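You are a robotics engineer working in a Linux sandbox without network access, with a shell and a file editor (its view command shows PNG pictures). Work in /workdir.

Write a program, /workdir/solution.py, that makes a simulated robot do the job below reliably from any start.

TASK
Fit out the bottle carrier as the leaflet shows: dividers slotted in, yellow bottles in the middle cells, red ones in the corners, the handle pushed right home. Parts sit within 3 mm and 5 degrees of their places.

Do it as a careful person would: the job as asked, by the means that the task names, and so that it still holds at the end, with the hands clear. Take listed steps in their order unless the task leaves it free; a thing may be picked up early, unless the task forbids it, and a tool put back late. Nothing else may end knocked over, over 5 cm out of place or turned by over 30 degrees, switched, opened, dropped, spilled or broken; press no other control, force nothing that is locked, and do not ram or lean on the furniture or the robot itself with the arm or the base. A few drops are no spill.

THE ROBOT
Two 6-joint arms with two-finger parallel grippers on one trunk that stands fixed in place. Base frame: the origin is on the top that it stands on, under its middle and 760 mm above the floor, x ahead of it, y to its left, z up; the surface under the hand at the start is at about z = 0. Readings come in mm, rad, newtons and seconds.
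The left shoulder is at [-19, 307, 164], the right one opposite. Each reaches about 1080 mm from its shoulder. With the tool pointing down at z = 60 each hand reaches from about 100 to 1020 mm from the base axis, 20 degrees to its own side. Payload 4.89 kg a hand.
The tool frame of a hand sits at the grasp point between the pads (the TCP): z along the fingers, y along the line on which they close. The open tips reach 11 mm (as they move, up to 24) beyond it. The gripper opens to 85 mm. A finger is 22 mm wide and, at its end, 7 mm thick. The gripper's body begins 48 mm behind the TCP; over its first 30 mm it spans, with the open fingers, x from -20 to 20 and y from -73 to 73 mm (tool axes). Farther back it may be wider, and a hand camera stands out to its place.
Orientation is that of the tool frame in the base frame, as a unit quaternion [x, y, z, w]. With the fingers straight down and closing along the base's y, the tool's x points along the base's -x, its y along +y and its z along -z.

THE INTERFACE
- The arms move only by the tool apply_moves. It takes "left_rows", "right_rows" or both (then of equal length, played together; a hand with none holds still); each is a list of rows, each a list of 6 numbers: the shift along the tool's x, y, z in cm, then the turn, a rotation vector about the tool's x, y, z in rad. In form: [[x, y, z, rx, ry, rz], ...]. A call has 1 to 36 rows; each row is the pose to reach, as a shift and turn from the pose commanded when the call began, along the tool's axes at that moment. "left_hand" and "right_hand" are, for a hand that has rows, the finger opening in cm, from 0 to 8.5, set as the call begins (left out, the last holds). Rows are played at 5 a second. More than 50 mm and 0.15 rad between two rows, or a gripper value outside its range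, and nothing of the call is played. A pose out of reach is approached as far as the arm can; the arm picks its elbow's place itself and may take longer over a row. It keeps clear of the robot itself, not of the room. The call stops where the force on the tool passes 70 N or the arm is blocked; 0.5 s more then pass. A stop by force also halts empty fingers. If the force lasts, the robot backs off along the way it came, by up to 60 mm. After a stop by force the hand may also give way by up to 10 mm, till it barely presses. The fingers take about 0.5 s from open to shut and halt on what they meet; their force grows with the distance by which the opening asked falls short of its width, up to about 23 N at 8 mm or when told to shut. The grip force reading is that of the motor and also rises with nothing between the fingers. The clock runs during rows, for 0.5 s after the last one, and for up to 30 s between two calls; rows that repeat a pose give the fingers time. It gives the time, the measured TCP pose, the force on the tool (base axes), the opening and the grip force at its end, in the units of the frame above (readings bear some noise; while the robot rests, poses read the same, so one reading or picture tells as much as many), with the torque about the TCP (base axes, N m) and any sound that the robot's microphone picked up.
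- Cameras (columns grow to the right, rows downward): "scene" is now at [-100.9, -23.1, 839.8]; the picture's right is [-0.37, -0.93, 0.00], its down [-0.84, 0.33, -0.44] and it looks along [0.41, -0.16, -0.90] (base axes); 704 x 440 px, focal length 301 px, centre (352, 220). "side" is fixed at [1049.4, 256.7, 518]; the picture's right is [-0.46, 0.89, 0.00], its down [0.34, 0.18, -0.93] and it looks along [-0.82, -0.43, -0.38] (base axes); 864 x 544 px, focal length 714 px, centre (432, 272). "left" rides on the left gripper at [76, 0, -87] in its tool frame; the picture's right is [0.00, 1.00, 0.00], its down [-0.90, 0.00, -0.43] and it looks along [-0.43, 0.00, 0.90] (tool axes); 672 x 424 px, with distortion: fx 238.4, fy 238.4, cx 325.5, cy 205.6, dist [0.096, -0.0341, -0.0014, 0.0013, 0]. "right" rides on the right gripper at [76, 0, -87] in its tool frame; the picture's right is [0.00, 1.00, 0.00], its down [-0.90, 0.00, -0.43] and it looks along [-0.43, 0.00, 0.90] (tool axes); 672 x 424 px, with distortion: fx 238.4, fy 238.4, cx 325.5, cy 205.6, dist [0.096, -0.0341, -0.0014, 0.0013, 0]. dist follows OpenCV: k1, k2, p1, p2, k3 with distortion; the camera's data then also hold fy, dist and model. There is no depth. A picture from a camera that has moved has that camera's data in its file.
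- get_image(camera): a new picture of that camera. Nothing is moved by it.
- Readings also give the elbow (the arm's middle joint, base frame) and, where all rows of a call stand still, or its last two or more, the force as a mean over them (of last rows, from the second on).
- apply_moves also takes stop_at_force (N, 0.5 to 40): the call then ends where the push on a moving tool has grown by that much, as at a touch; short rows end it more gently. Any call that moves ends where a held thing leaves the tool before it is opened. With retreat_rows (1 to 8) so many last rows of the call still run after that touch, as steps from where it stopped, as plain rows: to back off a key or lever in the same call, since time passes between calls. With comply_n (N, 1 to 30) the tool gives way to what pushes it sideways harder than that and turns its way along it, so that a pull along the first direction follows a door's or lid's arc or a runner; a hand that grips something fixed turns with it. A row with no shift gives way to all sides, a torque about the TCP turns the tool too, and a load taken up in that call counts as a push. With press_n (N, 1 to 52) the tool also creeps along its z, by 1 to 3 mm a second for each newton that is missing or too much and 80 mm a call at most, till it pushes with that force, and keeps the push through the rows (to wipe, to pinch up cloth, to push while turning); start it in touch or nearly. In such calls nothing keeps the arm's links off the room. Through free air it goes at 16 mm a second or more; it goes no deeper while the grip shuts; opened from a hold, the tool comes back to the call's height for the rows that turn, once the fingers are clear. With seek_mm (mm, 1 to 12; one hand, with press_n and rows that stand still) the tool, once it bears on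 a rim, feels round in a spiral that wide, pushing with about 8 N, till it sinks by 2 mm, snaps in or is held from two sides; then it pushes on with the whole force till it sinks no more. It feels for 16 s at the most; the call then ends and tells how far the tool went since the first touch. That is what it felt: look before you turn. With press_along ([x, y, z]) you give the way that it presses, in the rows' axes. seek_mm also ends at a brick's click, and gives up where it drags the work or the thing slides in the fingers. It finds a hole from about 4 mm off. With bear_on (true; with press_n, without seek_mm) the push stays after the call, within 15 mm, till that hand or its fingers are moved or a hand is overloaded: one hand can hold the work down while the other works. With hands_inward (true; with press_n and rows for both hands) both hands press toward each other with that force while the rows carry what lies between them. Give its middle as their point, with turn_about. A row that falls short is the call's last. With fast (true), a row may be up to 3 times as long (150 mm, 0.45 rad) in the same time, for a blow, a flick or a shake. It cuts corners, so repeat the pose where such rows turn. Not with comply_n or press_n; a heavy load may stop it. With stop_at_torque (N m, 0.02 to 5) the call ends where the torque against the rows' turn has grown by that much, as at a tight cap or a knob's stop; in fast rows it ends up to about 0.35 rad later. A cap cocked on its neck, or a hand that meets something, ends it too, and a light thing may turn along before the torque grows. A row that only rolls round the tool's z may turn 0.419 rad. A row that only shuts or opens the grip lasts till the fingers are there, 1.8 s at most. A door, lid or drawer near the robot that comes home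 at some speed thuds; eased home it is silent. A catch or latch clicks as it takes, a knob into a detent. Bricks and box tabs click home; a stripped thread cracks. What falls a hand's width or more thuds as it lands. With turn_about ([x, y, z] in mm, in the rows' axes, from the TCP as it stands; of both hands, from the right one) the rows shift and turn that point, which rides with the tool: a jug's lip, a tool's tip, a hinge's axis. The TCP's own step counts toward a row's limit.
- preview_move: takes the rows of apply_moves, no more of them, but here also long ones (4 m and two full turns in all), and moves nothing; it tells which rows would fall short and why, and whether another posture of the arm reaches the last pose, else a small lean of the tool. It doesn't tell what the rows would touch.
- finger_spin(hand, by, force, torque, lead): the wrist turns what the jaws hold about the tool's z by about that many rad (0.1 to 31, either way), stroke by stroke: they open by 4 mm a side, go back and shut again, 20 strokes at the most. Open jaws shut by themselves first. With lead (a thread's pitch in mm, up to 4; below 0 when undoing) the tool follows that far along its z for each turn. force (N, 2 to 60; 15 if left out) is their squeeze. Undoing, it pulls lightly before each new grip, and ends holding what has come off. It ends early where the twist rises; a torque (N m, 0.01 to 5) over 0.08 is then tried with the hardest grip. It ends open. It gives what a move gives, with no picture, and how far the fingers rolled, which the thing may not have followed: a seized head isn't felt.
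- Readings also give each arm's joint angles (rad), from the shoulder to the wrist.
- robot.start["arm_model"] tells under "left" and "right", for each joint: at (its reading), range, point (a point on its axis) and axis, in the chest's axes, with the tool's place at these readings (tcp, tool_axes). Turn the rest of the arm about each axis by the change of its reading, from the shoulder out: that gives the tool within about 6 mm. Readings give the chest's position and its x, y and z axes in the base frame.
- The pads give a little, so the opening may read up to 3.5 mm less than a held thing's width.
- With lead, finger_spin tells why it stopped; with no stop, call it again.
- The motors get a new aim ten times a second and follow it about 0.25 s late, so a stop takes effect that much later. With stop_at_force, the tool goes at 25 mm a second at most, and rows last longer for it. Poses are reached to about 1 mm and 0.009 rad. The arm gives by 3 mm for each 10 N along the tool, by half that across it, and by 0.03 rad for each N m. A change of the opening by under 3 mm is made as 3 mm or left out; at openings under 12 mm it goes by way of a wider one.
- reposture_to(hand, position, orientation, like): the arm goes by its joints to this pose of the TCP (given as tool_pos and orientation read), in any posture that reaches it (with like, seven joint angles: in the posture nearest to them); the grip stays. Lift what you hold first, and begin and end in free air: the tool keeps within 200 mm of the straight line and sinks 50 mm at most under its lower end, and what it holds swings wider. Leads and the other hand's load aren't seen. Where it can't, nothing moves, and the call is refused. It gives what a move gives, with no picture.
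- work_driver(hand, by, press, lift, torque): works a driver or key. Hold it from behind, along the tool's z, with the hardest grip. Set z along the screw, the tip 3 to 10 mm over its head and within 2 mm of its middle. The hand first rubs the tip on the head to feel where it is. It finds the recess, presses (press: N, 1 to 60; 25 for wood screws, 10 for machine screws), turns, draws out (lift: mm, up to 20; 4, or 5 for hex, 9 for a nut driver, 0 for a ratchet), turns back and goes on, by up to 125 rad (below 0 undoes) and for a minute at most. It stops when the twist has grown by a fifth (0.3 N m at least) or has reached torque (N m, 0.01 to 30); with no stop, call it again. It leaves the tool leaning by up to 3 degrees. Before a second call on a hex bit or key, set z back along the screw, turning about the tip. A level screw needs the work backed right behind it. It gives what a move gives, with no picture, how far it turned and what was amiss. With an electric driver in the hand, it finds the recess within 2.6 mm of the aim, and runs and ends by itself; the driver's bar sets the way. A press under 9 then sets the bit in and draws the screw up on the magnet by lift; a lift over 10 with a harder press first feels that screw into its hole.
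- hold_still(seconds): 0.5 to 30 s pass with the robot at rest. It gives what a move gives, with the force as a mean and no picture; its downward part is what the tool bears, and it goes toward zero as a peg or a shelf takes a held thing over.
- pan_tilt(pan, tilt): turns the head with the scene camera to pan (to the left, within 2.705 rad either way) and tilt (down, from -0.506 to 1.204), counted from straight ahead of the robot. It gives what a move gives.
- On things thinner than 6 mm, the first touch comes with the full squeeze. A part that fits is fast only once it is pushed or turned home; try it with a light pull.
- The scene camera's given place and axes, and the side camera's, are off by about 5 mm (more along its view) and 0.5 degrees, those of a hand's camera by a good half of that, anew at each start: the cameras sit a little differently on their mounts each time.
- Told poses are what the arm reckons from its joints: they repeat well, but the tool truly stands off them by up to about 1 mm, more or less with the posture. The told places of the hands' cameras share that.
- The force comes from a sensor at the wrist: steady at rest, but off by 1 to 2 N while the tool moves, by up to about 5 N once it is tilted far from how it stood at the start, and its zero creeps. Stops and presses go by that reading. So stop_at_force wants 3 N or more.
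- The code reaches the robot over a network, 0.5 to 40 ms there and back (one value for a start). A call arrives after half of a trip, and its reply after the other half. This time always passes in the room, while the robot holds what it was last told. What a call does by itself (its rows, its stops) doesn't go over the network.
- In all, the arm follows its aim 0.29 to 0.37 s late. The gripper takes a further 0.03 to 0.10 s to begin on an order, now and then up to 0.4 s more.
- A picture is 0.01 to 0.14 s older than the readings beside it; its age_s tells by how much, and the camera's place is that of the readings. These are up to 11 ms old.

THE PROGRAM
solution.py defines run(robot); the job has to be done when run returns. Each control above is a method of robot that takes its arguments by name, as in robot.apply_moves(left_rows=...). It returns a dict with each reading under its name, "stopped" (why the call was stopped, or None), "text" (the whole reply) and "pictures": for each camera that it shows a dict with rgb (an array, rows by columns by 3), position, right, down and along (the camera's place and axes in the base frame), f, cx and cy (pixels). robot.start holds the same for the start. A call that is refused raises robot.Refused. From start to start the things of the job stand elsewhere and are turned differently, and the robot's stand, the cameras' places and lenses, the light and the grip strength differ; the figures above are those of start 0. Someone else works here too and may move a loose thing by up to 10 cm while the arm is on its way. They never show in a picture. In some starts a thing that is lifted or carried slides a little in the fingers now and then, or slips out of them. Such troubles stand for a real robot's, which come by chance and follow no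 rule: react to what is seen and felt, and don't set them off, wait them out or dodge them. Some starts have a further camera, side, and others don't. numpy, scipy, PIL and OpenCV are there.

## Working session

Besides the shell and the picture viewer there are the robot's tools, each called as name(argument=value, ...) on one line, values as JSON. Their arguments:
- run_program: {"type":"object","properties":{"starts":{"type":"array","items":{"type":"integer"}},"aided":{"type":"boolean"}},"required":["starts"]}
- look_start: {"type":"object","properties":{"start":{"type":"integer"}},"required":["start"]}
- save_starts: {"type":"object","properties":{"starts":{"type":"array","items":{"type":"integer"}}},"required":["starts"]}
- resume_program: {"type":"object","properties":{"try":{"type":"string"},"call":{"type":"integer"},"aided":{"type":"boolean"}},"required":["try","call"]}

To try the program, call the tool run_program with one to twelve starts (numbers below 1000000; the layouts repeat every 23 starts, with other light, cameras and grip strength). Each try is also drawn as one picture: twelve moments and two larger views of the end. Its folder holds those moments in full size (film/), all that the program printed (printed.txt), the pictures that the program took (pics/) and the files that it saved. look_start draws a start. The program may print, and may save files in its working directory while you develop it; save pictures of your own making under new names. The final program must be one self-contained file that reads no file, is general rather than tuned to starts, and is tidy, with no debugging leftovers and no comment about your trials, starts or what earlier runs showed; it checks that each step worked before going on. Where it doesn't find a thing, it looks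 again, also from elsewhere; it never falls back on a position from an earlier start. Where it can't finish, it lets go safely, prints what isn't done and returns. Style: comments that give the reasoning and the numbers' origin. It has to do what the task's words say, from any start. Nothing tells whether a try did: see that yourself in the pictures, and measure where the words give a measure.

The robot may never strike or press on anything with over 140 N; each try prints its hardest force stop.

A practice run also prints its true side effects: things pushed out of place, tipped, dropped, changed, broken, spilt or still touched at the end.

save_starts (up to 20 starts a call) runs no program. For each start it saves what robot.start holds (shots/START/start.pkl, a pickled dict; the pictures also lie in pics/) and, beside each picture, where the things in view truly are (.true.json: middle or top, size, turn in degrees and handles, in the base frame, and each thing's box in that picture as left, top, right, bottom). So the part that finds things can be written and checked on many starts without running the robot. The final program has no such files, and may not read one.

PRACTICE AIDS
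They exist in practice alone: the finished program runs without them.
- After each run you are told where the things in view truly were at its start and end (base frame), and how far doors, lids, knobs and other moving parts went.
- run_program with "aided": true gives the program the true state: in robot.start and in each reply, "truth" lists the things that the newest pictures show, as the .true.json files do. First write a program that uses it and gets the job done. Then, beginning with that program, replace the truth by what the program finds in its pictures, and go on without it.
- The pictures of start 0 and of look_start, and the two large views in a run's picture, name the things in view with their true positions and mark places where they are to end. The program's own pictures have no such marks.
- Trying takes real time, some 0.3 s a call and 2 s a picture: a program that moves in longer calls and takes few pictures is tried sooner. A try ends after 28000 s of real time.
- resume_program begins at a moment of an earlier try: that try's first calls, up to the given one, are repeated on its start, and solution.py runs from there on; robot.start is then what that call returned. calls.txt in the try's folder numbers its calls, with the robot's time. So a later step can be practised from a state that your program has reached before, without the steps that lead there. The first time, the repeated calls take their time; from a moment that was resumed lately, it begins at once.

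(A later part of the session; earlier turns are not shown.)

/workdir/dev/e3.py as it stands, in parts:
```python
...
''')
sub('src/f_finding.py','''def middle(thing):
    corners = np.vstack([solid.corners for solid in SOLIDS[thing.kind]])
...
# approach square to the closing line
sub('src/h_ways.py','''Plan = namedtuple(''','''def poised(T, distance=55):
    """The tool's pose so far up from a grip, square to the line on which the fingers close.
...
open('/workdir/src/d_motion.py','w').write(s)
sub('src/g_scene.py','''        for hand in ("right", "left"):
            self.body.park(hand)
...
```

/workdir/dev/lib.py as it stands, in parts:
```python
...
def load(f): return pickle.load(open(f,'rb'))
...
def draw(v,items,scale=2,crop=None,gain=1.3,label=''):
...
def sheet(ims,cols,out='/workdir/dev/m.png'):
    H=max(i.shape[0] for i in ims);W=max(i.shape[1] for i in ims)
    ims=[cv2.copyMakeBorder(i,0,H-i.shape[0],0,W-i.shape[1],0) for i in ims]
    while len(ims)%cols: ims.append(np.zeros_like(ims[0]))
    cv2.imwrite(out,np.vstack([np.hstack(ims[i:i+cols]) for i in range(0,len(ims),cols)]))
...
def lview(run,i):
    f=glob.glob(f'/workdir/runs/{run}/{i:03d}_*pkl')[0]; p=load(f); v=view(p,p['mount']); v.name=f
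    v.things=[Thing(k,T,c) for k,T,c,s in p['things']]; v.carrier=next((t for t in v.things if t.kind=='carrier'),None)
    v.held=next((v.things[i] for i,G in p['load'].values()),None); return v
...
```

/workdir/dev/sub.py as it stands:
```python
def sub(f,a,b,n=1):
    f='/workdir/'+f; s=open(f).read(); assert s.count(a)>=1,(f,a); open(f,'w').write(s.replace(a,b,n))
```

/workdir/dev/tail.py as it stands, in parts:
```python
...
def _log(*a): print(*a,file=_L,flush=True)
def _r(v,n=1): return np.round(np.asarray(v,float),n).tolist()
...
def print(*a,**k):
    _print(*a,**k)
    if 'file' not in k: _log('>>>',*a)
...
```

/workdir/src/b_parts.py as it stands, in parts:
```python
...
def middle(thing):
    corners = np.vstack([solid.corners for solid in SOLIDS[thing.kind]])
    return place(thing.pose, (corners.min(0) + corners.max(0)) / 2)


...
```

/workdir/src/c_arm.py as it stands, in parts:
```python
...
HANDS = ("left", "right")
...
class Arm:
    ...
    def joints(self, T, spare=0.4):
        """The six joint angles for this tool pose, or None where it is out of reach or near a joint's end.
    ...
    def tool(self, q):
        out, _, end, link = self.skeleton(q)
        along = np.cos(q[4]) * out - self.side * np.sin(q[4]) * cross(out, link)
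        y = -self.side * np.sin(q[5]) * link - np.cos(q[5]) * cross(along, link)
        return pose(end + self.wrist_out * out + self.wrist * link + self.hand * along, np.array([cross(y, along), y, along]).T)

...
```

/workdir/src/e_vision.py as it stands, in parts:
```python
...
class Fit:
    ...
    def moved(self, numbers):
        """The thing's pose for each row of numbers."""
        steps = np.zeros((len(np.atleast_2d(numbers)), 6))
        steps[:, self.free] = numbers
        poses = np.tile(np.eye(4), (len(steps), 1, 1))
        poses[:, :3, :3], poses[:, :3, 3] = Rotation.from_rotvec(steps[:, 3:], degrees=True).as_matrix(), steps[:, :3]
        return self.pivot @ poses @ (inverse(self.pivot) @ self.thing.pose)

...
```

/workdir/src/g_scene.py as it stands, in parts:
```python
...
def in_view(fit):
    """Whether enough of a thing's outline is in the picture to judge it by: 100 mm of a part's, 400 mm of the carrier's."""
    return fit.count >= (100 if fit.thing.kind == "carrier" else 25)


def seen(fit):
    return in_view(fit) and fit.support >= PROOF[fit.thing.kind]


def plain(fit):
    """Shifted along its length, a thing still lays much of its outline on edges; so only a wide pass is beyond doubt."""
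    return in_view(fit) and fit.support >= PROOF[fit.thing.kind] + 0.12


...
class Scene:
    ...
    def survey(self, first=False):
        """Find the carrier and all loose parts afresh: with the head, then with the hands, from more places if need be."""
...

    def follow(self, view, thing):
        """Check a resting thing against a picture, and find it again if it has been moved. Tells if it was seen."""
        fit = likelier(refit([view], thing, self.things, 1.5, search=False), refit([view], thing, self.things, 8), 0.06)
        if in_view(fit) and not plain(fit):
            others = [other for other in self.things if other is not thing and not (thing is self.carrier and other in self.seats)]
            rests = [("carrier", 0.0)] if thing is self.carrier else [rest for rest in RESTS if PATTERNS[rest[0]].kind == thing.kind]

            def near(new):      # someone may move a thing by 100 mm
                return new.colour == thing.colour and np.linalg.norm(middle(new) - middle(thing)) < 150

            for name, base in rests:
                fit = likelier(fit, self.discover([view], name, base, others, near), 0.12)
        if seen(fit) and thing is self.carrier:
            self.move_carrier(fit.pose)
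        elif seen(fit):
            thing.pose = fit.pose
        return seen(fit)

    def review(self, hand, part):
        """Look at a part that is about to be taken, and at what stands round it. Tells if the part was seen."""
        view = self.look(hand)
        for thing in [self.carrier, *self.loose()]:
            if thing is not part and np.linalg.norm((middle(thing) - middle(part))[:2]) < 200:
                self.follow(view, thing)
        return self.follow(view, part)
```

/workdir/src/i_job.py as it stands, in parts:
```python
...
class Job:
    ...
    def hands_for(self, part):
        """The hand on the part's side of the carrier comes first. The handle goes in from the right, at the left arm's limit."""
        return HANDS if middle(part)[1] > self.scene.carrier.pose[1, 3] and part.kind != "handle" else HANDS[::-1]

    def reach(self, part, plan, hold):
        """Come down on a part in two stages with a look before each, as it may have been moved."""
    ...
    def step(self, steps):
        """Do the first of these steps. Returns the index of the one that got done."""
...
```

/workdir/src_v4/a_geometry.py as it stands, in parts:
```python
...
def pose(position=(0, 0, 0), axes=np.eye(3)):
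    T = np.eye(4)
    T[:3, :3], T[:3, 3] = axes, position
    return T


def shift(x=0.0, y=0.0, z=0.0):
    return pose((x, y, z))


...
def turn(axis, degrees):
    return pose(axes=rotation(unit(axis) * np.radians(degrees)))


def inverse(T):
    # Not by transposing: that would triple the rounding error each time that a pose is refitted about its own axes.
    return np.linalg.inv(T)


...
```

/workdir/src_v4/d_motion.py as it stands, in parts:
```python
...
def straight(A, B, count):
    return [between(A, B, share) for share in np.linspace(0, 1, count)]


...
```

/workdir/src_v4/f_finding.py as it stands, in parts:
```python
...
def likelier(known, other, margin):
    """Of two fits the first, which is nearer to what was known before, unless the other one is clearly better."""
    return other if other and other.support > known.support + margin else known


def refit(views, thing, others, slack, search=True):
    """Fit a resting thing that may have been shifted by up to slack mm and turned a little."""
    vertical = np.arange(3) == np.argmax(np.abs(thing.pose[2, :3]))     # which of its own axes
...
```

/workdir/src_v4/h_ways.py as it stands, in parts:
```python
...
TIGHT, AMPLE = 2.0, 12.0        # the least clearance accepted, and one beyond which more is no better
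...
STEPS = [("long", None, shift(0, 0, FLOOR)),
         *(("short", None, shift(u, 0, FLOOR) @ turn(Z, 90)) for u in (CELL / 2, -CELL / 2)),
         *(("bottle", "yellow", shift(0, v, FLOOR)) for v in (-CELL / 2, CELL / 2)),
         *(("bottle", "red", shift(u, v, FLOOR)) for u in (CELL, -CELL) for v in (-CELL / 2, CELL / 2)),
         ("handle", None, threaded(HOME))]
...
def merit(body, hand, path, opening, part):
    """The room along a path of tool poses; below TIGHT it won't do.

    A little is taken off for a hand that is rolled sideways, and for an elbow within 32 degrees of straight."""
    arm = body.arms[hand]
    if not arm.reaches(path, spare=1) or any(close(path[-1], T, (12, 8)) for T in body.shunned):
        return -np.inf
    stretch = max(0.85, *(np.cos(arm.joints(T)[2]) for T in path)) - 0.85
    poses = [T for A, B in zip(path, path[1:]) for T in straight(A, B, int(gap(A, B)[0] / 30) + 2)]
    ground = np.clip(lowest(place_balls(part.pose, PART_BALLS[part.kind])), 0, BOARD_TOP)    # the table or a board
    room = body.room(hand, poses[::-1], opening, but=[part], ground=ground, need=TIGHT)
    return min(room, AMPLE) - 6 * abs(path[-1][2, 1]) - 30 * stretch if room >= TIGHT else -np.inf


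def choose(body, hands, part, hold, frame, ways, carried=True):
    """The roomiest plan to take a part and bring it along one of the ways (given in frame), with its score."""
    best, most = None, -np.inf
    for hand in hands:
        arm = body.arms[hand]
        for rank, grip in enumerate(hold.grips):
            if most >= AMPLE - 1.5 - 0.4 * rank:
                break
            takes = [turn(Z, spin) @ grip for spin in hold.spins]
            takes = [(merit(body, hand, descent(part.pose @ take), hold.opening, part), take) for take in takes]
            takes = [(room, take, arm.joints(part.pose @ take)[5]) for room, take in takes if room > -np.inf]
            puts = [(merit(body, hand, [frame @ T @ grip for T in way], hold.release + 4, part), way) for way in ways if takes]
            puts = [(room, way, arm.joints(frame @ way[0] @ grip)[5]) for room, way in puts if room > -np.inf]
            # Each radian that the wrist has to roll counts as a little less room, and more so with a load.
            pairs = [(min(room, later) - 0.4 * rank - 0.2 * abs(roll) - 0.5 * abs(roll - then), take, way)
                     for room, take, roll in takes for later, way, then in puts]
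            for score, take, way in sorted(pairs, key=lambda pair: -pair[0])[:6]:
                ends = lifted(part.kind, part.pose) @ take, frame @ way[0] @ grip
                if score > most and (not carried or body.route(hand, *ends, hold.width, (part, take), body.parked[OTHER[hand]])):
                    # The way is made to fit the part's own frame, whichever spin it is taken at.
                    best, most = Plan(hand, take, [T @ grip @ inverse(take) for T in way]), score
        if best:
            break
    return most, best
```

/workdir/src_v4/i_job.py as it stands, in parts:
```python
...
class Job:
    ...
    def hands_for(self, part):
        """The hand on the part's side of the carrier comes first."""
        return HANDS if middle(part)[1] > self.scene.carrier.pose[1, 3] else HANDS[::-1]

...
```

```bash
cd /workdir; sed -n 60,84p runs/036_start121/log.txt | cut -c1-200; cd dev; cat > t_k.py <<'E'
from lib import *
v=lview('036_start121',13)
sheet([draw(v,[(t,v.things) for t in v.things if t.kind in('short','long')],2.2,None,1.3)],1)
E
python t_k.py
```

```text
      fit long s0.77 n72 [-0.6, -0.4, 0.2, 0.1] sd[0.21, 0.25, 0.46, 0.26] ERR[-0.6, -0.1, 0.0] tilt 0/0.0 dyaw 0.5 fit
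      fit long s0.75 n71 [-0.7, -0.6, 0.2, 0.1] sd[0.24, 0.28, 0.46, 0.27] ERR[-0.5, -0.2, -0.0] tilt 0/0.0 dyaw 0.4 fit
  l t86.0 n9 f8.0 p[375.9, 158.8, 143.8] F[-0.6, 0.2, 1.1] M[-0.07, -0.06, 0.01] w35.1 reach<take<_step 
PIC 013_review left review<reach<take cpu 22
      fit short s0.60 n76 [-0.1, 0.1, -0.2, -0.1] sd[0.37, 0.34, 0.29, 0.35] ERR[0.5, -0.6, 0.7] tilt 0/0.0 dyaw 0.3 fit
      fit short s0.64 n75 [-0.3, 0.6, -0.2, -0.7] sd[0.63, 0.53, 0.45, 0.43] ERR[0.7, -1.2, 0.7] tilt 0/0.0 dyaw -0.3 fit
      discover short 1 None
      discover short 1 (0.93, 26, [236.0, 167.8, 46.0])
      discover fallen short 1 None
      discover fallen short 1 (0.63, 137, [323.3, 98.2, 16.9])
      fit short s0.80 n179 [-0.2, 0.1, -0.2, 0.0] sd[0.27, 0.12, 0.32, 0.1] ERR[-0.1, -0.9, 0.7] tilt 0/0.0 dyaw 0.4 fit
      fit short s0.79 n179 [-0.3, 0.1, -0.1, 0.0] sd[0.33, 0.14, 0.37, 0.1] ERR[-0.0, -0.9, 0.8] tilt 0/0.0 dyaw 0.4 fit
      fit long s0.92 n60 [-0.0, 0.2, 0.1, -0.0] sd[0.12, 0.2, 0.26, 0.21] ERR[-0.8, -0.1, 0.1] tilt 0/0.0 dyaw 0.4 fit
      fit long s0.92 n60 [-0.0, 0.2, 0.1, -0.0] sd[0.13, 0.21, 0.26, 0.21] ERR[-0.8, -0.1, 0.1] tilt 0/0.0 dyaw 0.4 fit
  l t92.7 n8 f8.0 p[375.2, 158.8, 88.5] F[-0.6, 0.0, 0.9] M[-0.04, -0.06, 0.02] w35.1 reach<take<_step 
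  l t94.3 n4 f p[375.2, 158.8, 88.6] F[-0.7, 0.0, 1.5] M[-0.07, -0.06, 0.02] w6.0 grip<shut<take 
  l t96.3 n7 f p[375.2, 158.9, 127.9] F[-0.6, -0.4, -0.4] M[0.04, -0.07, 0.0] w6.0 take<_step 
  l t110.0 n17 f20.0 p[350.2, -116.7, 167.4] F[-0.8, 0.5, -0.6] M[-0.08, -0.07, -0.01] w6.0 travel<carry<arrive 
PIC 014_sight left sight<arrive<_step cpu 25
      fit long s0.92 n51 [-0.3, -0.0, -0.1, -0.0, -0.3, 0.0] sd[0.12, 0.15, 0.14, 0.16, 0.21, 0.11] ERR[0.1, -0.2, 0.9] tilt 0/0.4 dyaw 0.2 measure_load
      fit long s0.92 n51 [-0.3, -0.0, -0.1, -0.0, -0.3, 0.0] sd[0.12, 0.15, 0.14, 0.16, 0.22, 0.11] ERR[0.1, -0.2, 0.9] tilt 0/0.4 dyaw 0.2 measure_load
      fit carrier s0.80 n246 [0.3, -0.2, -0.0, 0.0] sd[0.13, 0.16, 0.18, 0.1] ERR[-0.3, -0.7, -0.2] tilt 0/0.0 dyaw 0.1 fit
      fit carrier s0.81 n246 [0.3, -0.3, -0.1, 0.0] sd[0.14, 0.17, 0.19, 0.1] ERR[-0.3, -0.7, -0.2] tilt 0/0.0 dyaw 0.1 fit
  l t116.6 n9 f6 p[225.2, -117.1, 167.6] F[-0.3, 0.4, 0.2] M[-0.1, 0.0, 0.0] w6.0 leg<advance<_step 
PIC 015_sight left sight<leg<advance cpu 26
```

View /workdir/dev/m.png

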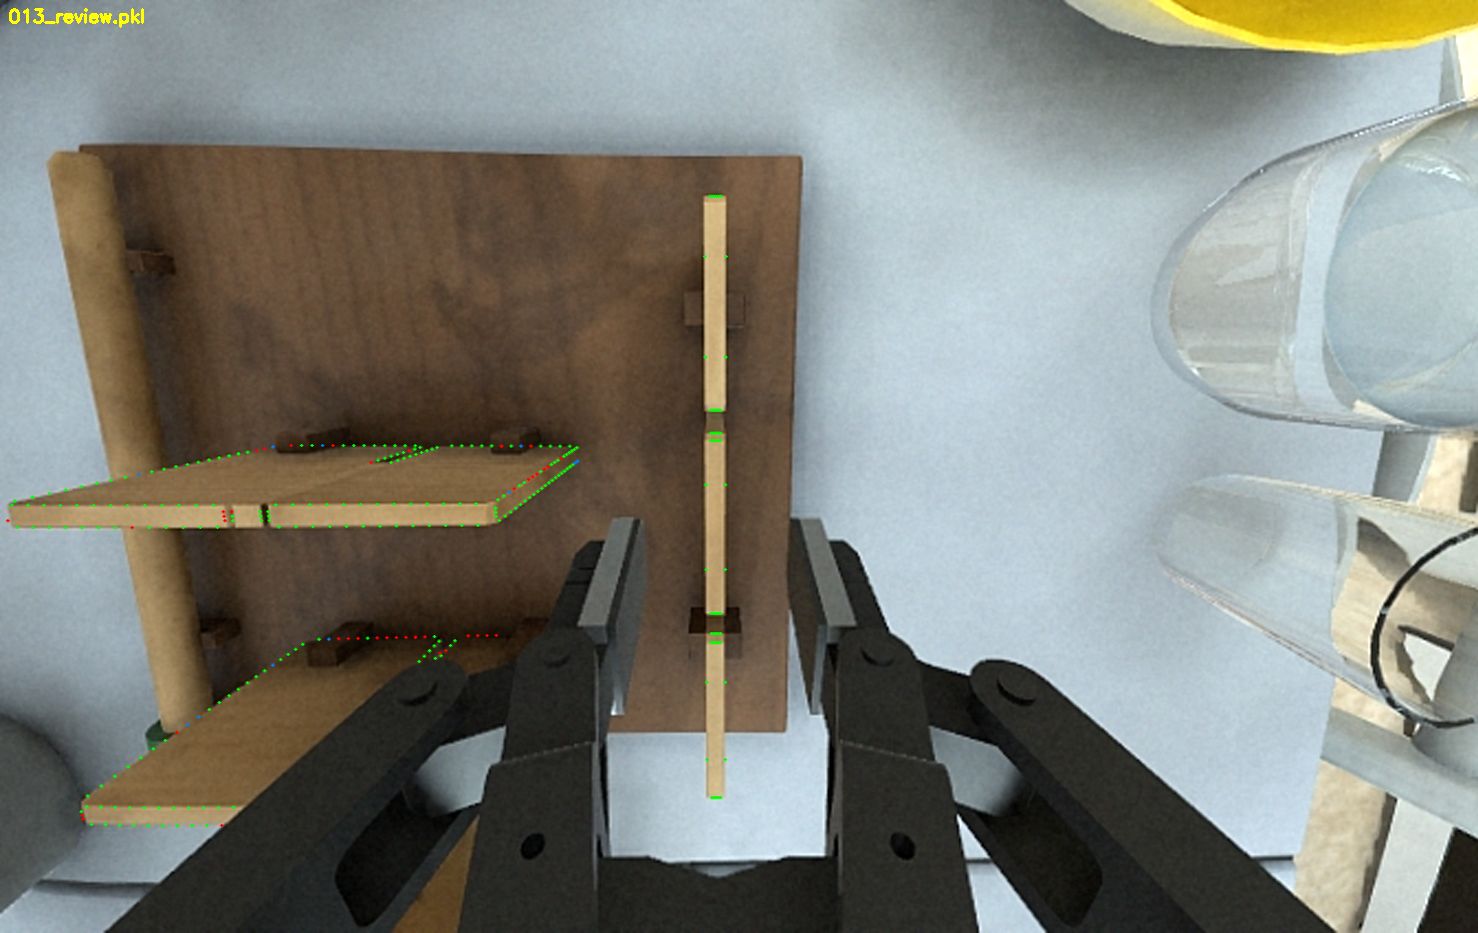

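```bash
cd /workdir; python - <<'E'
import sys; sys.path.insert(0,'dev')
from sub import sub
sub('src/f_finding.py','''    """Of two fits the first, which is nearer to what was known before, unless the other one is clearly better."""
    return other if other and other.support > known.support + margin else known
''','''    """Of two fits the first, which is nearer to what was known before, unless the other one is clearly better.

    A pose at which nearly all of the thing is hidden fits well by chance, so it also has to explain more of the picture."""
    better = other and other.support > known.support + margin and other.support * other.count > known.support * known.count
    return other if better else known
''')
sub('src/g_scene.py','''    def follow(self, view, thing):
        """Check a resting thing against a picture, and find it again if it has been moved. Tells if it was seen."""''','''    def follow(self, view, thing, sure=plain):
        """Check a resting thing against a picture, and search for it unless that leaves one sure. Tells if it was seen."""''')
sub('src/g_scene.py','if in_view(fit) and not plain(fit):','if in_view(fit) and not sure(fit):')
sub('src/g_scene.py','''                self.follow(view, thing)
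        return''','''                self.follow(view, thing, sure=seen)
        return''')
E
cd dev; cat fakerun.py; cat resume.py; cat x_go.py; cat brief.sh; (python fakerun.py 0 1 2 3 4 5 6 7 8 9 10 11 > f1.txt 2>&1 & python fakerun.py 12 13 14 15 16 17 18 19 20 21 22 > f2.txt 2>&1; wait); cat f1.txt f2.txt | cut -c1-260
```

```text
import sys,time,io,contextlib,numpy as np
sys.path.insert(0,'/workdir/dev')
import lib,types,truth,pickle
from lib import *
class Fake:
    class Refused(Exception): pass
    def __init__(s,n):
        s.start=pickle.load(open(f'/workdir/shots/{n}/start.pkl','rb')); s.now=dict(s.start); s.now['text']=''; s.now['stopped']=None
        s.b=Body(s); s.T={h:s.b.tool(h) for h in HANDS}; s.t=0; s.calls=0; s.n=n; s.w=10
    def set(s,h,T,q=None):
        s.T[h]=T; q=s.b.arms[h].joints(T) if q is None else q; assert q is not None
        s.now=dict(s.now); s.now[h+'_tool_pos']=T[:3,3].round(1).tolist(); s.now[h+'_orientation']=Rotation.from_matrix(T[:3,:3]).as_quat().tolist(); s.now[h+'_joint angles']=np.insert(q,2,0).tolist(); s.now['t']=round(s.t,1)
    def apply_moves(s,**a):
        h='left' if 'left_rows' in a else 'right'; rows=a[h+'_rows']; assert 1<=len(rows)<=36
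        P=np.eye(4); s.calls+=1
        for r in rows:
            Q=pose(np.array(r[:3])*10,rotation(r[3:])); d,g=gap(P,Q); assert d<=50 and g<=8.59,(d,g); P=Q
            s.t+=max(.2,d/25 if 'stop_at_force' in a else 0)
        s.t+=.5; s.set(h,s.T[h]@P)
        if h+'_hand' in a: assert 0<=a[h+'_hand']<=8.5; s.now[h+'_width']=a[h+'_hand']*10 or s.w
        return s.now
    def reposture_to(s,hand,position,orientation,like): s.set(hand,pose(position,Rotation.from_quat(orientation).as_matrix()),np.delete(like,2)); return s.now
    def pan_tilt(s,**a): return s.now
LOG=[]
def survey(self,first=False):
    r=self.body.robot
    if not first: raise Stuck('resurvey')
    T=truth.things(r.n); th=true_things(T)
    for t in th:
        if t.kind=='bottle' and t.t['tilt']>45: t.pose=pose(t.t['centre'])@turn(Z,{6:-72,15:49}[r.n%23])@shift(-82.5)@ON_SIDE
    if not any(t.kind=='carrier' for t in th): th.append(Thing('carrier',pose((225,{228:-117,278:-67,328:-17}[[int(t['centre'][1]) for t in T if 'carafe' in t['name']][0]],0))@turn(Z,-90)))
    self.look_down(); self.things+=th; self.carrier=[t for t in th if t.kind=='carrier'][0]; self.move_carrier(self.carrier.pose)
    for hand in('right','left'):
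        a=len(self.look_from(hand,[hand_down(self.carrier.pose[:3,3]+290*Z,SIDE[hand]*yaw,10) for yaw in (0,90,-90)])),len(self.look_from(hand,self.lookouts(hand,False)))
        if a!=(3,2): LOG.append(('views',hand,a))
def look(self,camera):
    for hand,load in self.body.load.items():
        if load: load[0].pose=self.body.tool(hand)@inverse(load[1])
Scene.survey=survey; Scene.look=look; Scene.follow=lambda *a:True
class F:
    def __init__(s,views,thing,*a,**k): s.thing=thing; s.pose=thing.pose; s.support=1 if thing.kind!='handle' or len(a)<3 or abs(thing.pose[1,3]-(a[2][1,3]+101-BALANCED))<3 else .9; s.count=199
lib.Fit=F; lib.shows_colour=lambda *a:True
_shut=Job.shut
def shut(self,part,plan,hold): self.body.robot.w=hold.width; _shut(self,part,plan,hold)
Job.shut=shut
_press=Job.press
def press(self,*a): r=_press(self,*a); return r if r is None else 0
Job.press=press
_move=Job.move
def move(self,hand,*p,**k):
    if k.get('step')==2: assert self.body.legs(hand,self.body.aim[hand],[T@self.body.load[hand][1] for T in p],1,2); return 'touched'
    return _move(self,hand,*p,**k)
Job.move=move
_go=Body.go
def go(self,hand,*g,**k):
    if k.get('step')==3: return 'touched'
    return _go(self,hand,*g,**k)
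Body.go=go
_lf=Scene.look_from
def lf(self,hand,poses):
    r=_lf(self,hand,poses)
    if len(r)!=len(poses): LOG.append(f'LOOK{len(r)}/{len(poses)}')
    return r
Scene.look_from=lf
_ch=lib.choose
def ch(body,hands,part,*a,**k):
    r=_ch(body,hands,part,*a,**k); LOG.append(f"{part.kind[0]}{r[1].hand[0].upper() if r[1] else ''}{r[0]:.0f}"+(f"/{angle_between((part.pose@r[1].hold)[:3,2],-Z):.0f}" if r[1] else '')); return r
lib.choose=ch
if __name__=='__main__':
  for n in map(int,sys.argv[1:]):
    f=Fake(n); t=time.time(); o=io.StringIO(); LOG.clear()
    with contextlib.redirect_stdout(o): run(f)
    print(n,'t',round(f.t),'calls',f.calls,'cpu',round(time.time()-t),*LOG,o.getvalue().replace('\n',' | '),flush=True)
"""python resume.py RUN PIC script : builds solution.py = src + tail + state of that picture + dev/script.py (defines trial(job))."""
import sys,glob,pickle,base64,subprocess,numpy as np
run,pic,script=sys.argv[1],int(sys.argv[2]),sys.argv[3]
P=[pickle.load(open(f,'rb')) for f in sorted(glob.glob(f'/workdir/runs/{run}/[0-9]*.pkl'))[:pic]]
p=P[-1]; mounts={q['camera']:q['mount'].tolist() for q in P}
n=int(run.split('start')[1]); st=pickle.load(open(f'/workdir/shots/{n%23}/start.pkl','rb'))
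state=dict(mounts=mounts,things=[(k,T.tolist(),c,s) for k,T,c,s in p['things']],load={h:(i,G.tolist()) for h,(i,G) in p['load'].items()},now=p['now'],arm_model=st['arm_model'])
state['now']={k:v for k,v in state['now'].items() if k!='text'}
open('/workdir/dev/state.py','w').write(f'''_STATE={state!r}
def _run(robot):
    robot.start={{**_STATE['now'],'arm_model':_STATE['arm_model']}}
    job=Job(robot); s=job.scene; s.things.clear()
    for k,T,c,seated in _STATE['things']:
        t=Thing(k.replace('mast','fixtures'),np.array(T),c); s.things.append(t)
        if k=='carrier': s.carrier=t
        if seated: s.seats[t]=inverse(s.carrier.pose)@t.pose
    s.mounts.update({{k:np.array(v) for k,v in _STATE['mounts'].items()}})
    for h,(i,G) in _STATE['load'].items(): job.body.load[h]=(s.things[i],np.array(G)); job.origin=s.things[i].pose; job.hold=HOLDS[s.things[i].kind]
    trial(job)
''')
subprocess.run(['python','/workdir/dev/build.py','tail','state',script])
calls=[l.split() for l in open(f'/workdir/runs/{run}/calls.txt') if 'get_image' in l]; print('try',run,'call',calls[pic-1][0])
def trial(job):
    job.scene.survey()
    left=[s for s in STEPS if not any(close(s[2],q,(5,190)) and p.kind==s[0] for p,q in job.scene.seats.items())]
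    print('step done',job.step(left))
#!/bin/bash
# brief.sh RUN FROM TO : compact log
sed -n "${2:-1},${3:-\$}p" /workdir/runs/$1/log.txt | grep -v "KNOWN\|<survey\|discover.*np.float\|^PIC.*survey" | sed -e 's/ sd\[[^]]*\]//' -e 's/<_step//' -e 's/ M\[[^]]*\]//' -e 's/ cpu [0-9]*//' -e 's/stopped in row/row/' -e 's/ (left hand)//' -e 's/ (right hand)//' -e 's/      fit/   f/' -e 's/, /,/g' | cut -c1-${W:-170}
Traceback (most recent call last):
  File "/workdir/dev/fakerun.py", line 72, in <module>
    with contextlib.redirect_stdout(o): run(f)
                                        ~~~^^^
  File "/workdir/src/i_job.py", line 411, in run
    left.pop(job.step(left))
             ~~~~~~~~^^^^^^
  File "/workdir/src/i_job.py", line 395, in step
    if self.settle(self.put_in(kind, colour, seat), kind, colour, seat):
                   ~~~~~~~~~~~^^^^^^^^^^^^^^^^^^^^
  File "/workdir/src/i_job.py", line 287, in put_in
    self.take(part, plan, HOLDS[kind])
    ~~~~~~~~~^^^^^^^^^^^^^^^^^^^^^^^^^
  File "/workdir/src/i_job.py", line 61, in take
    self.reach(part, plan, hold)
    ~~~~~~~~~~^^^^^^^^^^^^^^^^^^
  File "/workdir/src/i_job.py", line 47, in reach
    if not self.scene.review(hand, part):
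           ~~~~~~~~~~~~~~~~~^^^^^^^^^^^^
  File "/workdir/src/g_scene.py", line 188, in review
    self.follow(view, thing, sure=seen)
    ~~~~~~~~~~~^^^^^^^^^^^^^^^^^^^^^^^^
TypeError: <lambda>() got an unexpected keyword argument 'sure'
Traceback (most recent call last):
  File "/workdir/dev/fakerun.py", line 72, in <module>
    with contextlib.redirect_stdout(o): run(f)
                                        ~~~^^^
  File "/workdir/src/i_job.py", line 411, in run
    left.pop(job.step(left))
             ~~~~~~~~^^^^^^
  File "/workdir/src/i_job.py", line 395, in step
    if self.settle(self.put_in(kind, colour, seat), kind, colour, seat):
                   ~~~~~~~~~~~^^^^^^^^^^^^^^^^^^^^
  File "/workdir/src/i_job.py", line 287, in put_in
    self.take(part, plan, HOLDS[kind])
    ~~~~~~~~~^^^^^^^^^^^^^^^^^^^^^^^^^
  File "/workdir/src/i_job.py", line 61, in take
    self.reach(part, plan, hold)
    ~~~~~~~~~~^^^^^^^^^^^^^^^^^^
  File "/workdir/src/i_job.py", line 47, in reach
    if not self.scene.review(hand, part):
           ~~~~~~~~~~~~~~~~~^^^^^^^^^^^^
  File "/workdir/src/g_scene.py", line 188, in review
    self.follow(view, thing, sure=seen)
    ~~~~~~~~~~~^^^^^^^^^^^^^^^^^^^^^^^^
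TypeError: <lambda>() got an unexpected keyword argument 'sure'
```

```bash
cd /workdir/dev; sed -i 's/Scene.follow=lambda \*a:True/Scene.follow=lambda *a,**k:True/' fakerun.py; (python fakerun.py 0 1 2 3 4 5 6 7 8 9 10 11 > f1.txt 2>&1 & python fakerun.py 12 13 14 15 16 17 18 19 20 21 22 > f2.txt 2>&1; wait); cat f1.txt f2.txt | cut -c1-260
```

```text
0 t 562 calls 154 cpu 10 lL8/15 sL5/25 sL6/25 sL6/25 bR11/20 bR12/0 bR12/0 bR12/0 bR10/20 bR10/10 hR6/10 hR12/0 The carrier is fitted out. | 
1 t 561 calls 155 cpu 9 lL7/15 sL6/25 sL5/25 sL6/25 bR11/10 bR12/0 bR12/0 bR12/0 bR9/20 bR11/10 hL6/13 hL12/0 The carrier is fitted out. | 
2 t 561 calls 154 cpu 8 lL8/15 sL6/25 sL5/25 sL6/25 bR11/20 bR12/0 bR12/0 bR12/0 bR9/20 bR10/20 hR7/10 hR12/0 The carrier is fitted out. | 
3 t 562 calls 154 cpu 8 lL8/15 sL6/25 sL5/25 sL6/25 bR10/20 bR12/0 bR12/0 bR12/0 bR9/20 bR10/20 hR6/10 hR12/0 The carrier is fitted out. | 
4 t 564 calls 155 cpu 11 lL8/15 sL6/25 sL5/25 sL6/25 bR10/30 bR11/10 bR12/0 bR12/0 bR9/20 bR10/20 hR8/0 hR12/0 The carrier is fitted out. | 
5 t 561 calls 154 cpu 12 lL8/15 sL6/25 sL5/25 sL6/25 bL9/30 bR11/0 bR12/0 bR12/0 bR9/20 bR10/20 hR5/8 hR12/0 The carrier is fitted out. | 
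6 t 602 calls 165 cpu 11 lL8/15 sL5/25 sL6/25 sL6/25 bR10/20 bR12/0 bR12/0 bR11/20 bR11/10 bR0/37 bR12/0 hR6/10 hR12/0 The carrier is fitted out. | 
7 t 558 calls 153 cpu 9 lL8/15 sL5/25 sL6/25 sL6/25 bR11/20 bR12/0 bR12/0 bR12/0 bR9/20 bR10/20 hR8/0 hR12/0 The carrier is fitted out. | 
8 t 557 calls 155 cpu 8 lL7/15 sL5/25 sL6/25 sL5/25 bR12/0 bR12/0 bR12/0 bR12/0 bR12/0 bR8/30 hL6/13 hL12/0 The carrier is fitted out. | 
9 t 554 calls 155 cpu 8 lL7/15 sL5/25 sL6/25 sL6/25 bR12/0 bR12/0 bR12/0 bR12/0 bR10/10 bR12/0 hL9/10 hL12/0 The carrier is fitted out. | 
10 t 561 calls 154 cpu 9 lL8/15 sL6/25 sL5/25 sL6/25 bR11/20 bR12/0 bR12/0 bR12/0 bR9/20 bR10/20 hR5/13 hR12/0 The carrier is fitted out. | 
11 t 556 calls 155 cpu 8 lL7/15 sL6/25 sL5/25 sL6/25 bR12/0 bR12/0 bR12/0 bR12/0 bR12/0 bR10/20 hL9/0 hL12/0 The carrier is fitted out. | 
12 t 557 calls 155 cpu 9 lL7/15 sL5/25 sL6/25 sL5/25 bR12/0 bR12/0 bR12/0 bR12/0 bR10/10 bR12/0 hL7/0 hL12/0 The carrier is fitted out. | 
13 t 559 calls 154 cpu 10 lL8/15 sL5/25 sL6/25 sL6/25 bR11/20 bR12/0 bR12/0 bR12/0 bR9/20 bR10/20 hR7/10 hR12/0 The carrier is fitted out. | 
14 t 559 calls 155 cpu 8 lL7/15 sL5/25 sL6/25 sL6/25 bR12/0 bR12/0 bR12/0 bR12/0 bR12/0 bR9/20 hL6/13 hL12/0 The carrier is fitted out. | 
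15 t 594 calls 167 cpu 10 lL7/15 sL5/25 sL6/25 sL6/25 bR12/10 bR12/0 bR12/0 bR10/20 bR12/0 bR10/30 bL12/0 hR2/19 hR11/0 The carrier is fitted out. | 
16 t 548 calls 154 cpu 8 lL8/15 sL6/25 sL5/25 sL6/25 bR12/10 bR12/0 bR12/0 bR12/0 bR12/0 bR10/20 hR0/19 hR11/0 The carrier is fitted out. | 
17 t 560 calls 154 cpu 11 lL7/15 sL5/25 sL6/25 sL5/25 bR11/20 bR12/0 bR12/0 bR12/0 bR9/20 bR10/20 hR5/8 hR12/0 The carrier is fitted out. | 
18 t 554 calls 155 cpu 10 lL7/15 sL5/25 sL6/25 sL6/25 bR12/0 bR12/0 bR12/0 bR12/0 bR9/20 bR12/0 hL9/0 hL12/0 The carrier is fitted out. | 
19 t 551 calls 155 cpu 10 lL7/15 sL5/25 sL6/25 sL6/25 bR12/0 bR12/0 bR12/0 bR12/0 bR12/0 bR10/20 hL9/0 hL12/0 The carrier is fitted out. | 
20 t 566 calls 155 cpu 12 lL8/15 sL5/25 sL6/25 sL6/25 bR10/20 bR12/0 bR12/0 bR12/0 bR9/20 bR10/20 hR5/8 hR12/0 The carrier is fitted out. | 
21 t 561 calls 153 cpu 8 lL8/15 sL5/25 sL6/25 sL6/25 bR10/20 bR12/0 bR12/0 bR12/0 bR9/20 bR10/20 hR8/0 hR12/0 The carrier is fitted out. | 
22 t 558 calls 153 cpu 9 lL8/15 sL6/25 sL6/25 sL6/25 bR11/20 bR12/0 bR12/0 bR12/0 bR9/20 bR10/20 hR8/0 hR12/0 The carrier is fitted out. | 
```

```bash
cd /workdir; python - <<'E'
import sys; sys.path.insert(0,'dev')
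from sub import sub
sub('src/i_job.py','''        """The hand on the part's side of the carrier comes first. The handle goes in from the right, at the left arm's limit."""
        return HANDS if middle(part)[1] > self.scene.carrier.pose[1, 3] and part.kind != "handle" else HANDS[::-1]''',
'''        """The hand on the part's side of the carrier comes first."""
        return HANDS if middle(part)[1] > self.scene.carrier.pose[1, 3] else HANDS[::-1]''')
sub('src/h_ways.py','''    A little is taken off for a hand that is rolled sideways, and for an elbow within 32 degrees of straight."""''',
'''    Some is taken off for a hand that is rolled sideways, and for an elbow within 39 degrees of straight: a part that
    slides in the fingers may call for 40 mm more reach."""''')
sub('src/h_ways.py','max(0.85, *(np.cos(arm.joints(T)[2]) for T in path)) - 0.85','max(0.78, *(np.cos(arm.joints(T)[2]) for T in path)) - 0.78')
sub('src/h_ways.py','- 30 * stretch','- 50 * stretch')
sub('src/h_ways.py','''    for hand in hands:
        arm = body.arms[hand]
        for rank, grip in enumerate(hold.grips):
            if most >= AMPLE - 1.5 - 0.4 * rank:
                break
''','''    for second, hand in enumerate(hands):
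        arm = body.arms[hand]
        for rank, grip in enumerate(hold.grips):
            handicap = 2 * second + 0.4 * rank      # in mm of room, for a hand and a grip that are not the first choice
            if most >= AMPLE - 1.5 - handicap:
                break
''')
sub('src/h_ways.py','(min(room, later) - 0.4 * rank - 0.2','(min(room, later) - handicap - 0.2')
sub('src/h_ways.py','''        if best:
            break
    return most, best''','''    return most, best''')
E
cd dev; (python fakerun.py 0 1 2 3 4 5 6 7 8 9 10 11 > f1.txt 2>&1 & python fakerun.py 12 13 14 15 16 17 18 19 20 21 22 > f2.txt 2>&1; wait); cat f1.txt f2.txt | cut -c1-260
```

```text
0 t 562 calls 154 cpu 14 lL8/15 sL5/25 sL6/25 sL6/25 bR11/20 bR12/0 bR12/0 bR12/0 bR10/20 bR10/10 hR4/10 hR12/0 The carrier is fitted out. | 
1 t 562 calls 155 cpu 10 lL7/15 sL6/25 sL5/25 sL6/25 bR11/10 bR12/0 bR12/0 bR12/0 bR9/20 bR11/10 hL6/8 hL12/0 The carrier is fitted out. | 
2 t 561 calls 154 cpu 11 lL8/15 sL6/25 sL5/25 sL6/25 bR11/20 bR12/0 bR12/0 bR12/0 bR9/20 bR10/20 hR5/10 hR12/0 The carrier is fitted out. | 
3 t 562 calls 154 cpu 12 lL8/15 sL6/25 sL5/25 sL6/25 bR10/20 bR12/0 bR12/0 bR12/0 bR9/20 bR10/20 hR4/10 hR12/0 The carrier is fitted out. | 
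4 t 564 calls 155 cpu 17 lL8/15 sL6/25 sL5/25 sL6/25 bR10/30 bR11/10 bR12/0 bR12/0 bR9/20 bR10/20 hR6/0 hR12/0 The carrier is fitted out. | 
5 t 560 calls 154 cpu 15 lL8/15 sL6/25 sL5/25 sL6/25 bL5/30 bR11/0 bR10/20 bR12/0 bR12/0 bR9/20 bR10/20 hR3/8 hR12/0 The carrier is fitted out. | 
6 t 602 calls 165 cpu 17 lL8/15 sL5/25 sL6/25 sL6/25 bR10/20 bR12/0 bR12/0 bR11/20 bR11/10 bR0/37 bR12/0 hR4/10 hR12/0 The carrier is fitted out. | 
7 t 558 calls 153 cpu 15 lL8/15 sL5/25 sL6/25 sL6/25 bR11/20 bR12/0 bR12/0 bR12/0 bR9/20 bR10/20 hR6/0 hR12/0 The carrier is fitted out. | 
8 t 557 calls 155 cpu 11 lL7/15 sL5/25 sL6/25 sL5/25 bR12/0 bR12/0 bR12/0 bR12/0 bR12/0 bR8/30 hL6/13 hL12/0 The carrier is fitted out. | 
9 t 552 calls 155 cpu 9 lL7/15 sL5/25 sL6/25 sL6/25 bR12/0 bR12/0 bR12/0 bR12/0 bR10/10 bR12/0 hL9/10 hL12/0 The carrier is fitted out. | 
10 t 561 calls 154 cpu 11 lL8/15 sL6/25 sL5/25 sL6/25 bR11/20 bR12/0 bR12/0 bR12/0 bR9/20 bR10/20 hR3/13 hR12/0 The carrier is fitted out. | 
11 t 556 calls 155 cpu 9 lL7/15 sL6/25 sL5/25 sL6/25 bR12/0 bR12/0 bR12/0 bR12/0 bR12/0 bR10/20 hL9/0 hL12/0 The carrier is fitted out. | 
12 t 557 calls 155 cpu 10 lL7/15 sL5/25 sL6/25 sL5/25 bR12/0 bR12/0 bR12/0 bR12/0 bR10/10 bR12/0 hL7/0 hL12/0 The carrier is fitted out. | 
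13 t 559 calls 154 cpu 13 lL8/15 sL5/25 sL6/25 sL6/25 bR11/20 bR12/0 bR12/0 bR12/0 bR9/20 bR10/20 hR5/10 hR12/0 The carrier is fitted out. | 
14 t 558 calls 155 cpu 9 lL7/15 sL5/25 sL6/25 sL6/25 bR12/0 bR12/0 bR12/0 bR12/0 bR12/0 bR9/20 hL6/13 hL12/0 The carrier is fitted out. | 
15 t 593 calls 166 cpu 14 lL7/15 sL5/25 sL6/25 sL6/25 bR12/10 bR12/0 bR12/0 bR10/20 bR12/0 bR10/30 bL12/0 hL6/8 hL12/0 The carrier is fitted out. | 
16 t 560 calls 156 cpu 13 lL8/15 sL6/25 sL5/25 sL6/25 bR12/10 bR12/0 bR12/0 bR12/0 bR12/0 bR10/20 hL6/8 hL12/0 The carrier is fitted out. | 
17 t 560 calls 154 cpu 15 lL7/15 sL5/25 sL6/25 sL5/25 bR11/20 bR12/0 bR12/0 bR12/0 bR9/20 bR10/20 hR3/8 hR12/0 The carrier is fitted out. | 
18 t 554 calls 155 cpu 12 lL7/15 sL5/25 sL6/25 sL6/25 bR12/0 bR12/0 bR12/0 bR12/0 bR9/20 bR12/0 hL9/0 hL12/0 The carrier is fitted out. | 
19 t 551 calls 155 cpu 12 lL7/15 sL5/25 sL6/25 sL6/25 bR12/0 bR12/0 bR12/0 bR12/0 bR12/0 bR10/20 hL9/0 hL12/0 The carrier is fitted out. | 
20 t 566 calls 155 cpu 16 lL8/15 sL5/25 sL6/25 sL6/25 bR10/20 bR12/0 bR12/0 bR12/0 bR9/20 bR10/20 hR3/8 hR12/0 The carrier is fitted out. | 
21 t 561 calls 153 cpu 10 lL8/15 sL5/25 sL6/25 sL6/25 bR10/20 bR12/0 bR12/0 bR12/0 bR9/20 bR10/20 hR6/0 hR12/0 The carrier is fitted out. | 
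22 t 558 calls 153 cpu 12 lL8/15 sL6/25 sL6/25 sL6/25 bR11/20 bR12/0 bR12/0 bR12/0 bR9/20 bR10/20 hR6/0 hR12/0 The carrier is fitted out. | 
```

```bash
cd /workdir; grep -n "STEP ('handle" -B6 runs/036_start121/log.txt | cut -c1-150; cat > dev/x_bias.py <<'E'
_ml=Job.measure_load
_B={'real':None}
def _biased(self,hand,view):
    part,G=self.body.load[hand]; tool=self.body.tool(hand)
    if part.kind!='handle' or G[2,3]<100: return _ml(self,hand,view)
    if _B['real'] is not None and _B['part'] is part: part.pose=tool@inverse(_B['real']); self.body.load[hand]=(part,_B['real'])
    _ml(self,hand,view); G=self.body.load[hand][1]; _B['real']=G; _B['part']=part
    P=shift(0,0,15)@turn(Y,BIAS)@shift(0,0,-15)@inverse(G)
    part.pose=tool@P; self.body.load[hand]=(part,inverse(P)); _log('BIAS tip', _r((tool@P-tool@inverse(G))[:3,3]))
Job.measure_load=_biased
BIAS=3.2
def trial(job):
    job.scene.survey()
    print('step done',job.step(STEPS[-1:]))
E
grep -n "PIC" runs/036_start121/log.txt | tail -14
```

```text
613-  r t616.9 n7 f p[257.4, -52.9, 268.5] F[-0.8, 0.0, -0.2] M[0.02, -0.11, -0.01] w46.0 rise<_step 
614-PIC 079_shows right shows<settle<_step cpu 63
615-      fit carrier s0.76 n228 [0.3, -0.3, 0.0, 0.1] sd[0.27, 0.11, 0.31, 0.1] ERR[-1.1, 0.4, 0.4] tilt 0/0.0 dyaw 0.0 fit
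616-      fit carrier s0.77 n228 [0.4, -0.3, 0.1, 0.1] sd[0.32, 0.11, 0.34, 0.1] ERR[-1.1, 0.3, 0.4] tilt 0/0.0 dyaw -0.0 fit
617-      fit bottle s0.63 n124 [0.3, -0.8, -0.0] sd[0.19, 0.4, 1.04] ERR[-0.8, -0.5, -0.2] tilt 0/0.0 shows
618-SETTLED True
619:=== STEP ('handle', None) [-117.0, 0.0, 199.0]
623:PIC 080_review left review<reach<take cpu 64
628:PIC 081_review left review<reach<take cpu 65
636:PIC 082_sight left sight<arrive<_step cpu 65
642:PIC 083_sight left sight<leg<advance cpu 65
648:PIC 084_sight left sight<leg<advance cpu 66
654:PIC 085_sight left sight<leg<advance cpu 66
660:PIC 086_sight left sight<leg<advance cpu 66
668:PIC 087_push_home left push_home<settle<_step cpu 66
670:PIC 088_push_home left push_home<settle<_step cpu 66
682:PIC 089_sight left sight<leg<advance cpu 67
688:PIC 090_sight left sight<leg<advance cpu 67
697:PIC 091_shows left shows<settle<_step cpu 67
702:PIC 092_shows left shows<settle<_step cpu 67
707:PIC 093_shows left shows<settle<_step cpu 68
```

```bash
cd /workdir; ls; ls dev; wc -l src/*; cat dev/x_bias.py; cat dev/resume.py; cat dev/build.py
```

```text
dev
pics
runs
shots
solution.py
src
src_v1
src_v2
src_v3
src_v4
start0
base0.py
brief.sh
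build.py
dbg.py
e.py
e1.py
e2.py
e3.py
e4.py
e5.py
e6.py
exp1.py
exp2.py
exp3.py
f1.txt
f2.txt
fake.py
fakerun.py
geo.py
lg.sh
lib.py
m.png
m2.png
q.py
reach.py
resume.py
show.py
state.py
sub.py
survey.py
t_bot.py
t_cal.py
t_cal2.py
t_cal3.py
t_cal4.py
t_car.py
t_dims.py
t_disc.py
t_fall.py
t_fall2.py
t_find.py
t_h.py
t_hand.py
t_head.py
t_hh.py
t_hl.py
t_k.py
t_lie.py
t_lie2.py
t_mask.py
t_out.py
t_post.py
t_prof.py
t_ring.py
t_rod.py
t_sh.py
t_sl.py
t_strip.py
t_sup.py
t_thr.py
t_tilt.py
t_tol.py
t_tol2.py
t_tol3.py
t_x.py
tail.py
truth.py
v.py
v2.py
v3.py
x_bias.py
x_drop.py
x_flat.py
x_go.py
x_reach.py
x_short.py
  122 src/a_geometry.py
   93 src/b_parts.py
  162 src/c_arm.py
  242 src/d_motion.py
  309 src/e_vision.py
  157 src/f_finding.py
  189 src/g_scene.py
  181 src/h_ways.py
  417 src/i_job.py
 1872 total
_ml=Job.measure_load
_B={'real':None}
def _biased(self,hand,view):
    part,G=self.body.load[hand]; tool=self.body.tool(hand)
    if part.kind!='handle' or G[2,3]<100: return _ml(self,hand,view)
    if _B['real'] is not None and _B['part'] is part: part.pose=tool@inverse(_B['real']); self.body.load[hand]=(part,_B['real'])
    _ml(self,hand,view); G=self.body.load[hand][1]; _B['real']=G; _B['part']=part
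    P=shift(0,0,15)@turn(Y,BIAS)@shift(0,0,-15)@inverse(G)
    part.pose=tool@P; self.body.load[hand]=(part,inverse(P)); _log('BIAS tip', _r((tool@P-tool@inverse(G))[:3,3]))
Job.measure_load=_biased
BIAS=3.2
def trial(job):
    job.scene.survey()
    print('step done',job.step(STEPS[-1:]))
"""python resume.py RUN PIC script : builds solution.py = src + tail + state of that picture + dev/script.py (defines trial(job))."""
import sys,glob,pickle,base64,subprocess,numpy as np
run,pic,script=sys.argv[1],int(sys.argv[2]),sys.argv[3]
P=[pickle.load(open(f,'rb')) for f in sorted(glob.glob(f'/workdir/runs/{run}/[0-9]*.pkl'))[:pic]]
p=P[-1]; mounts={q['camera']:q['mount'].tolist() for q in P}
n=int(run.split('start')[1]); st=pickle.load(open(f'/workdir/shots/{n%23}/start.pkl','rb'))
state=dict(mounts=mounts,things=[(k,T.tolist(),c,s) for k,T,c,s in p['things']],load={h:(i,G.tolist()) for h,(i,G) in p['load'].items()},now=p['now'],arm_model=st['arm_model'])
state['now']={k:v for k,v in state['now'].items() if k!='text'}
open('/workdir/dev/state.py','w').write(f'''_STATE={state!r}
def _run(robot):
    robot.start={{**_STATE['now'],'arm_model':_STATE['arm_model']}}
    job=Job(robot); s=job.scene; s.things.clear()
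    for k,T,c,seated in _STATE['things']:
        t=Thing(k.replace('mast','fixtures'),np.array(T),c); s.things.append(t)
        if k=='carrier': s.carrier=t
        if seated: s.seats[t]=inverse(s.carrier.pose)@t.pose
    s.mounts.update({{k:np.array(v) for k,v in _STATE['mounts'].items()}})
    for h,(i,G) in _STATE['load'].items(): job.body.load[h]=(s.things[i],np.array(G)); job.origin=s.things[i].pose; job.hold=HOLDS[s.things[i].kind]
    trial(job)
''')
subprocess.run(['python','/workdir/dev/build.py','tail','state',script])
calls=[l.split() for l in open(f'/workdir/runs/{run}/calls.txt') if 'get_image' in l]; print('try',run,'call',calls[pic-1][0])
import glob,sys
s='\n\n'.join(open(f).read().rstrip('\n')+'\n' for f in sorted(glob.glob('/workdir/src/[a-z]_*.py')))
for extra in sys.argv[1:]: s+='\n\n'+open(f'/workdir/dev/{extra}.py').read()
open('/workdir/solution.py','w').write(s); compile(s,'solution.py','exec'); print(len(s.split('\n')),'lines')
```

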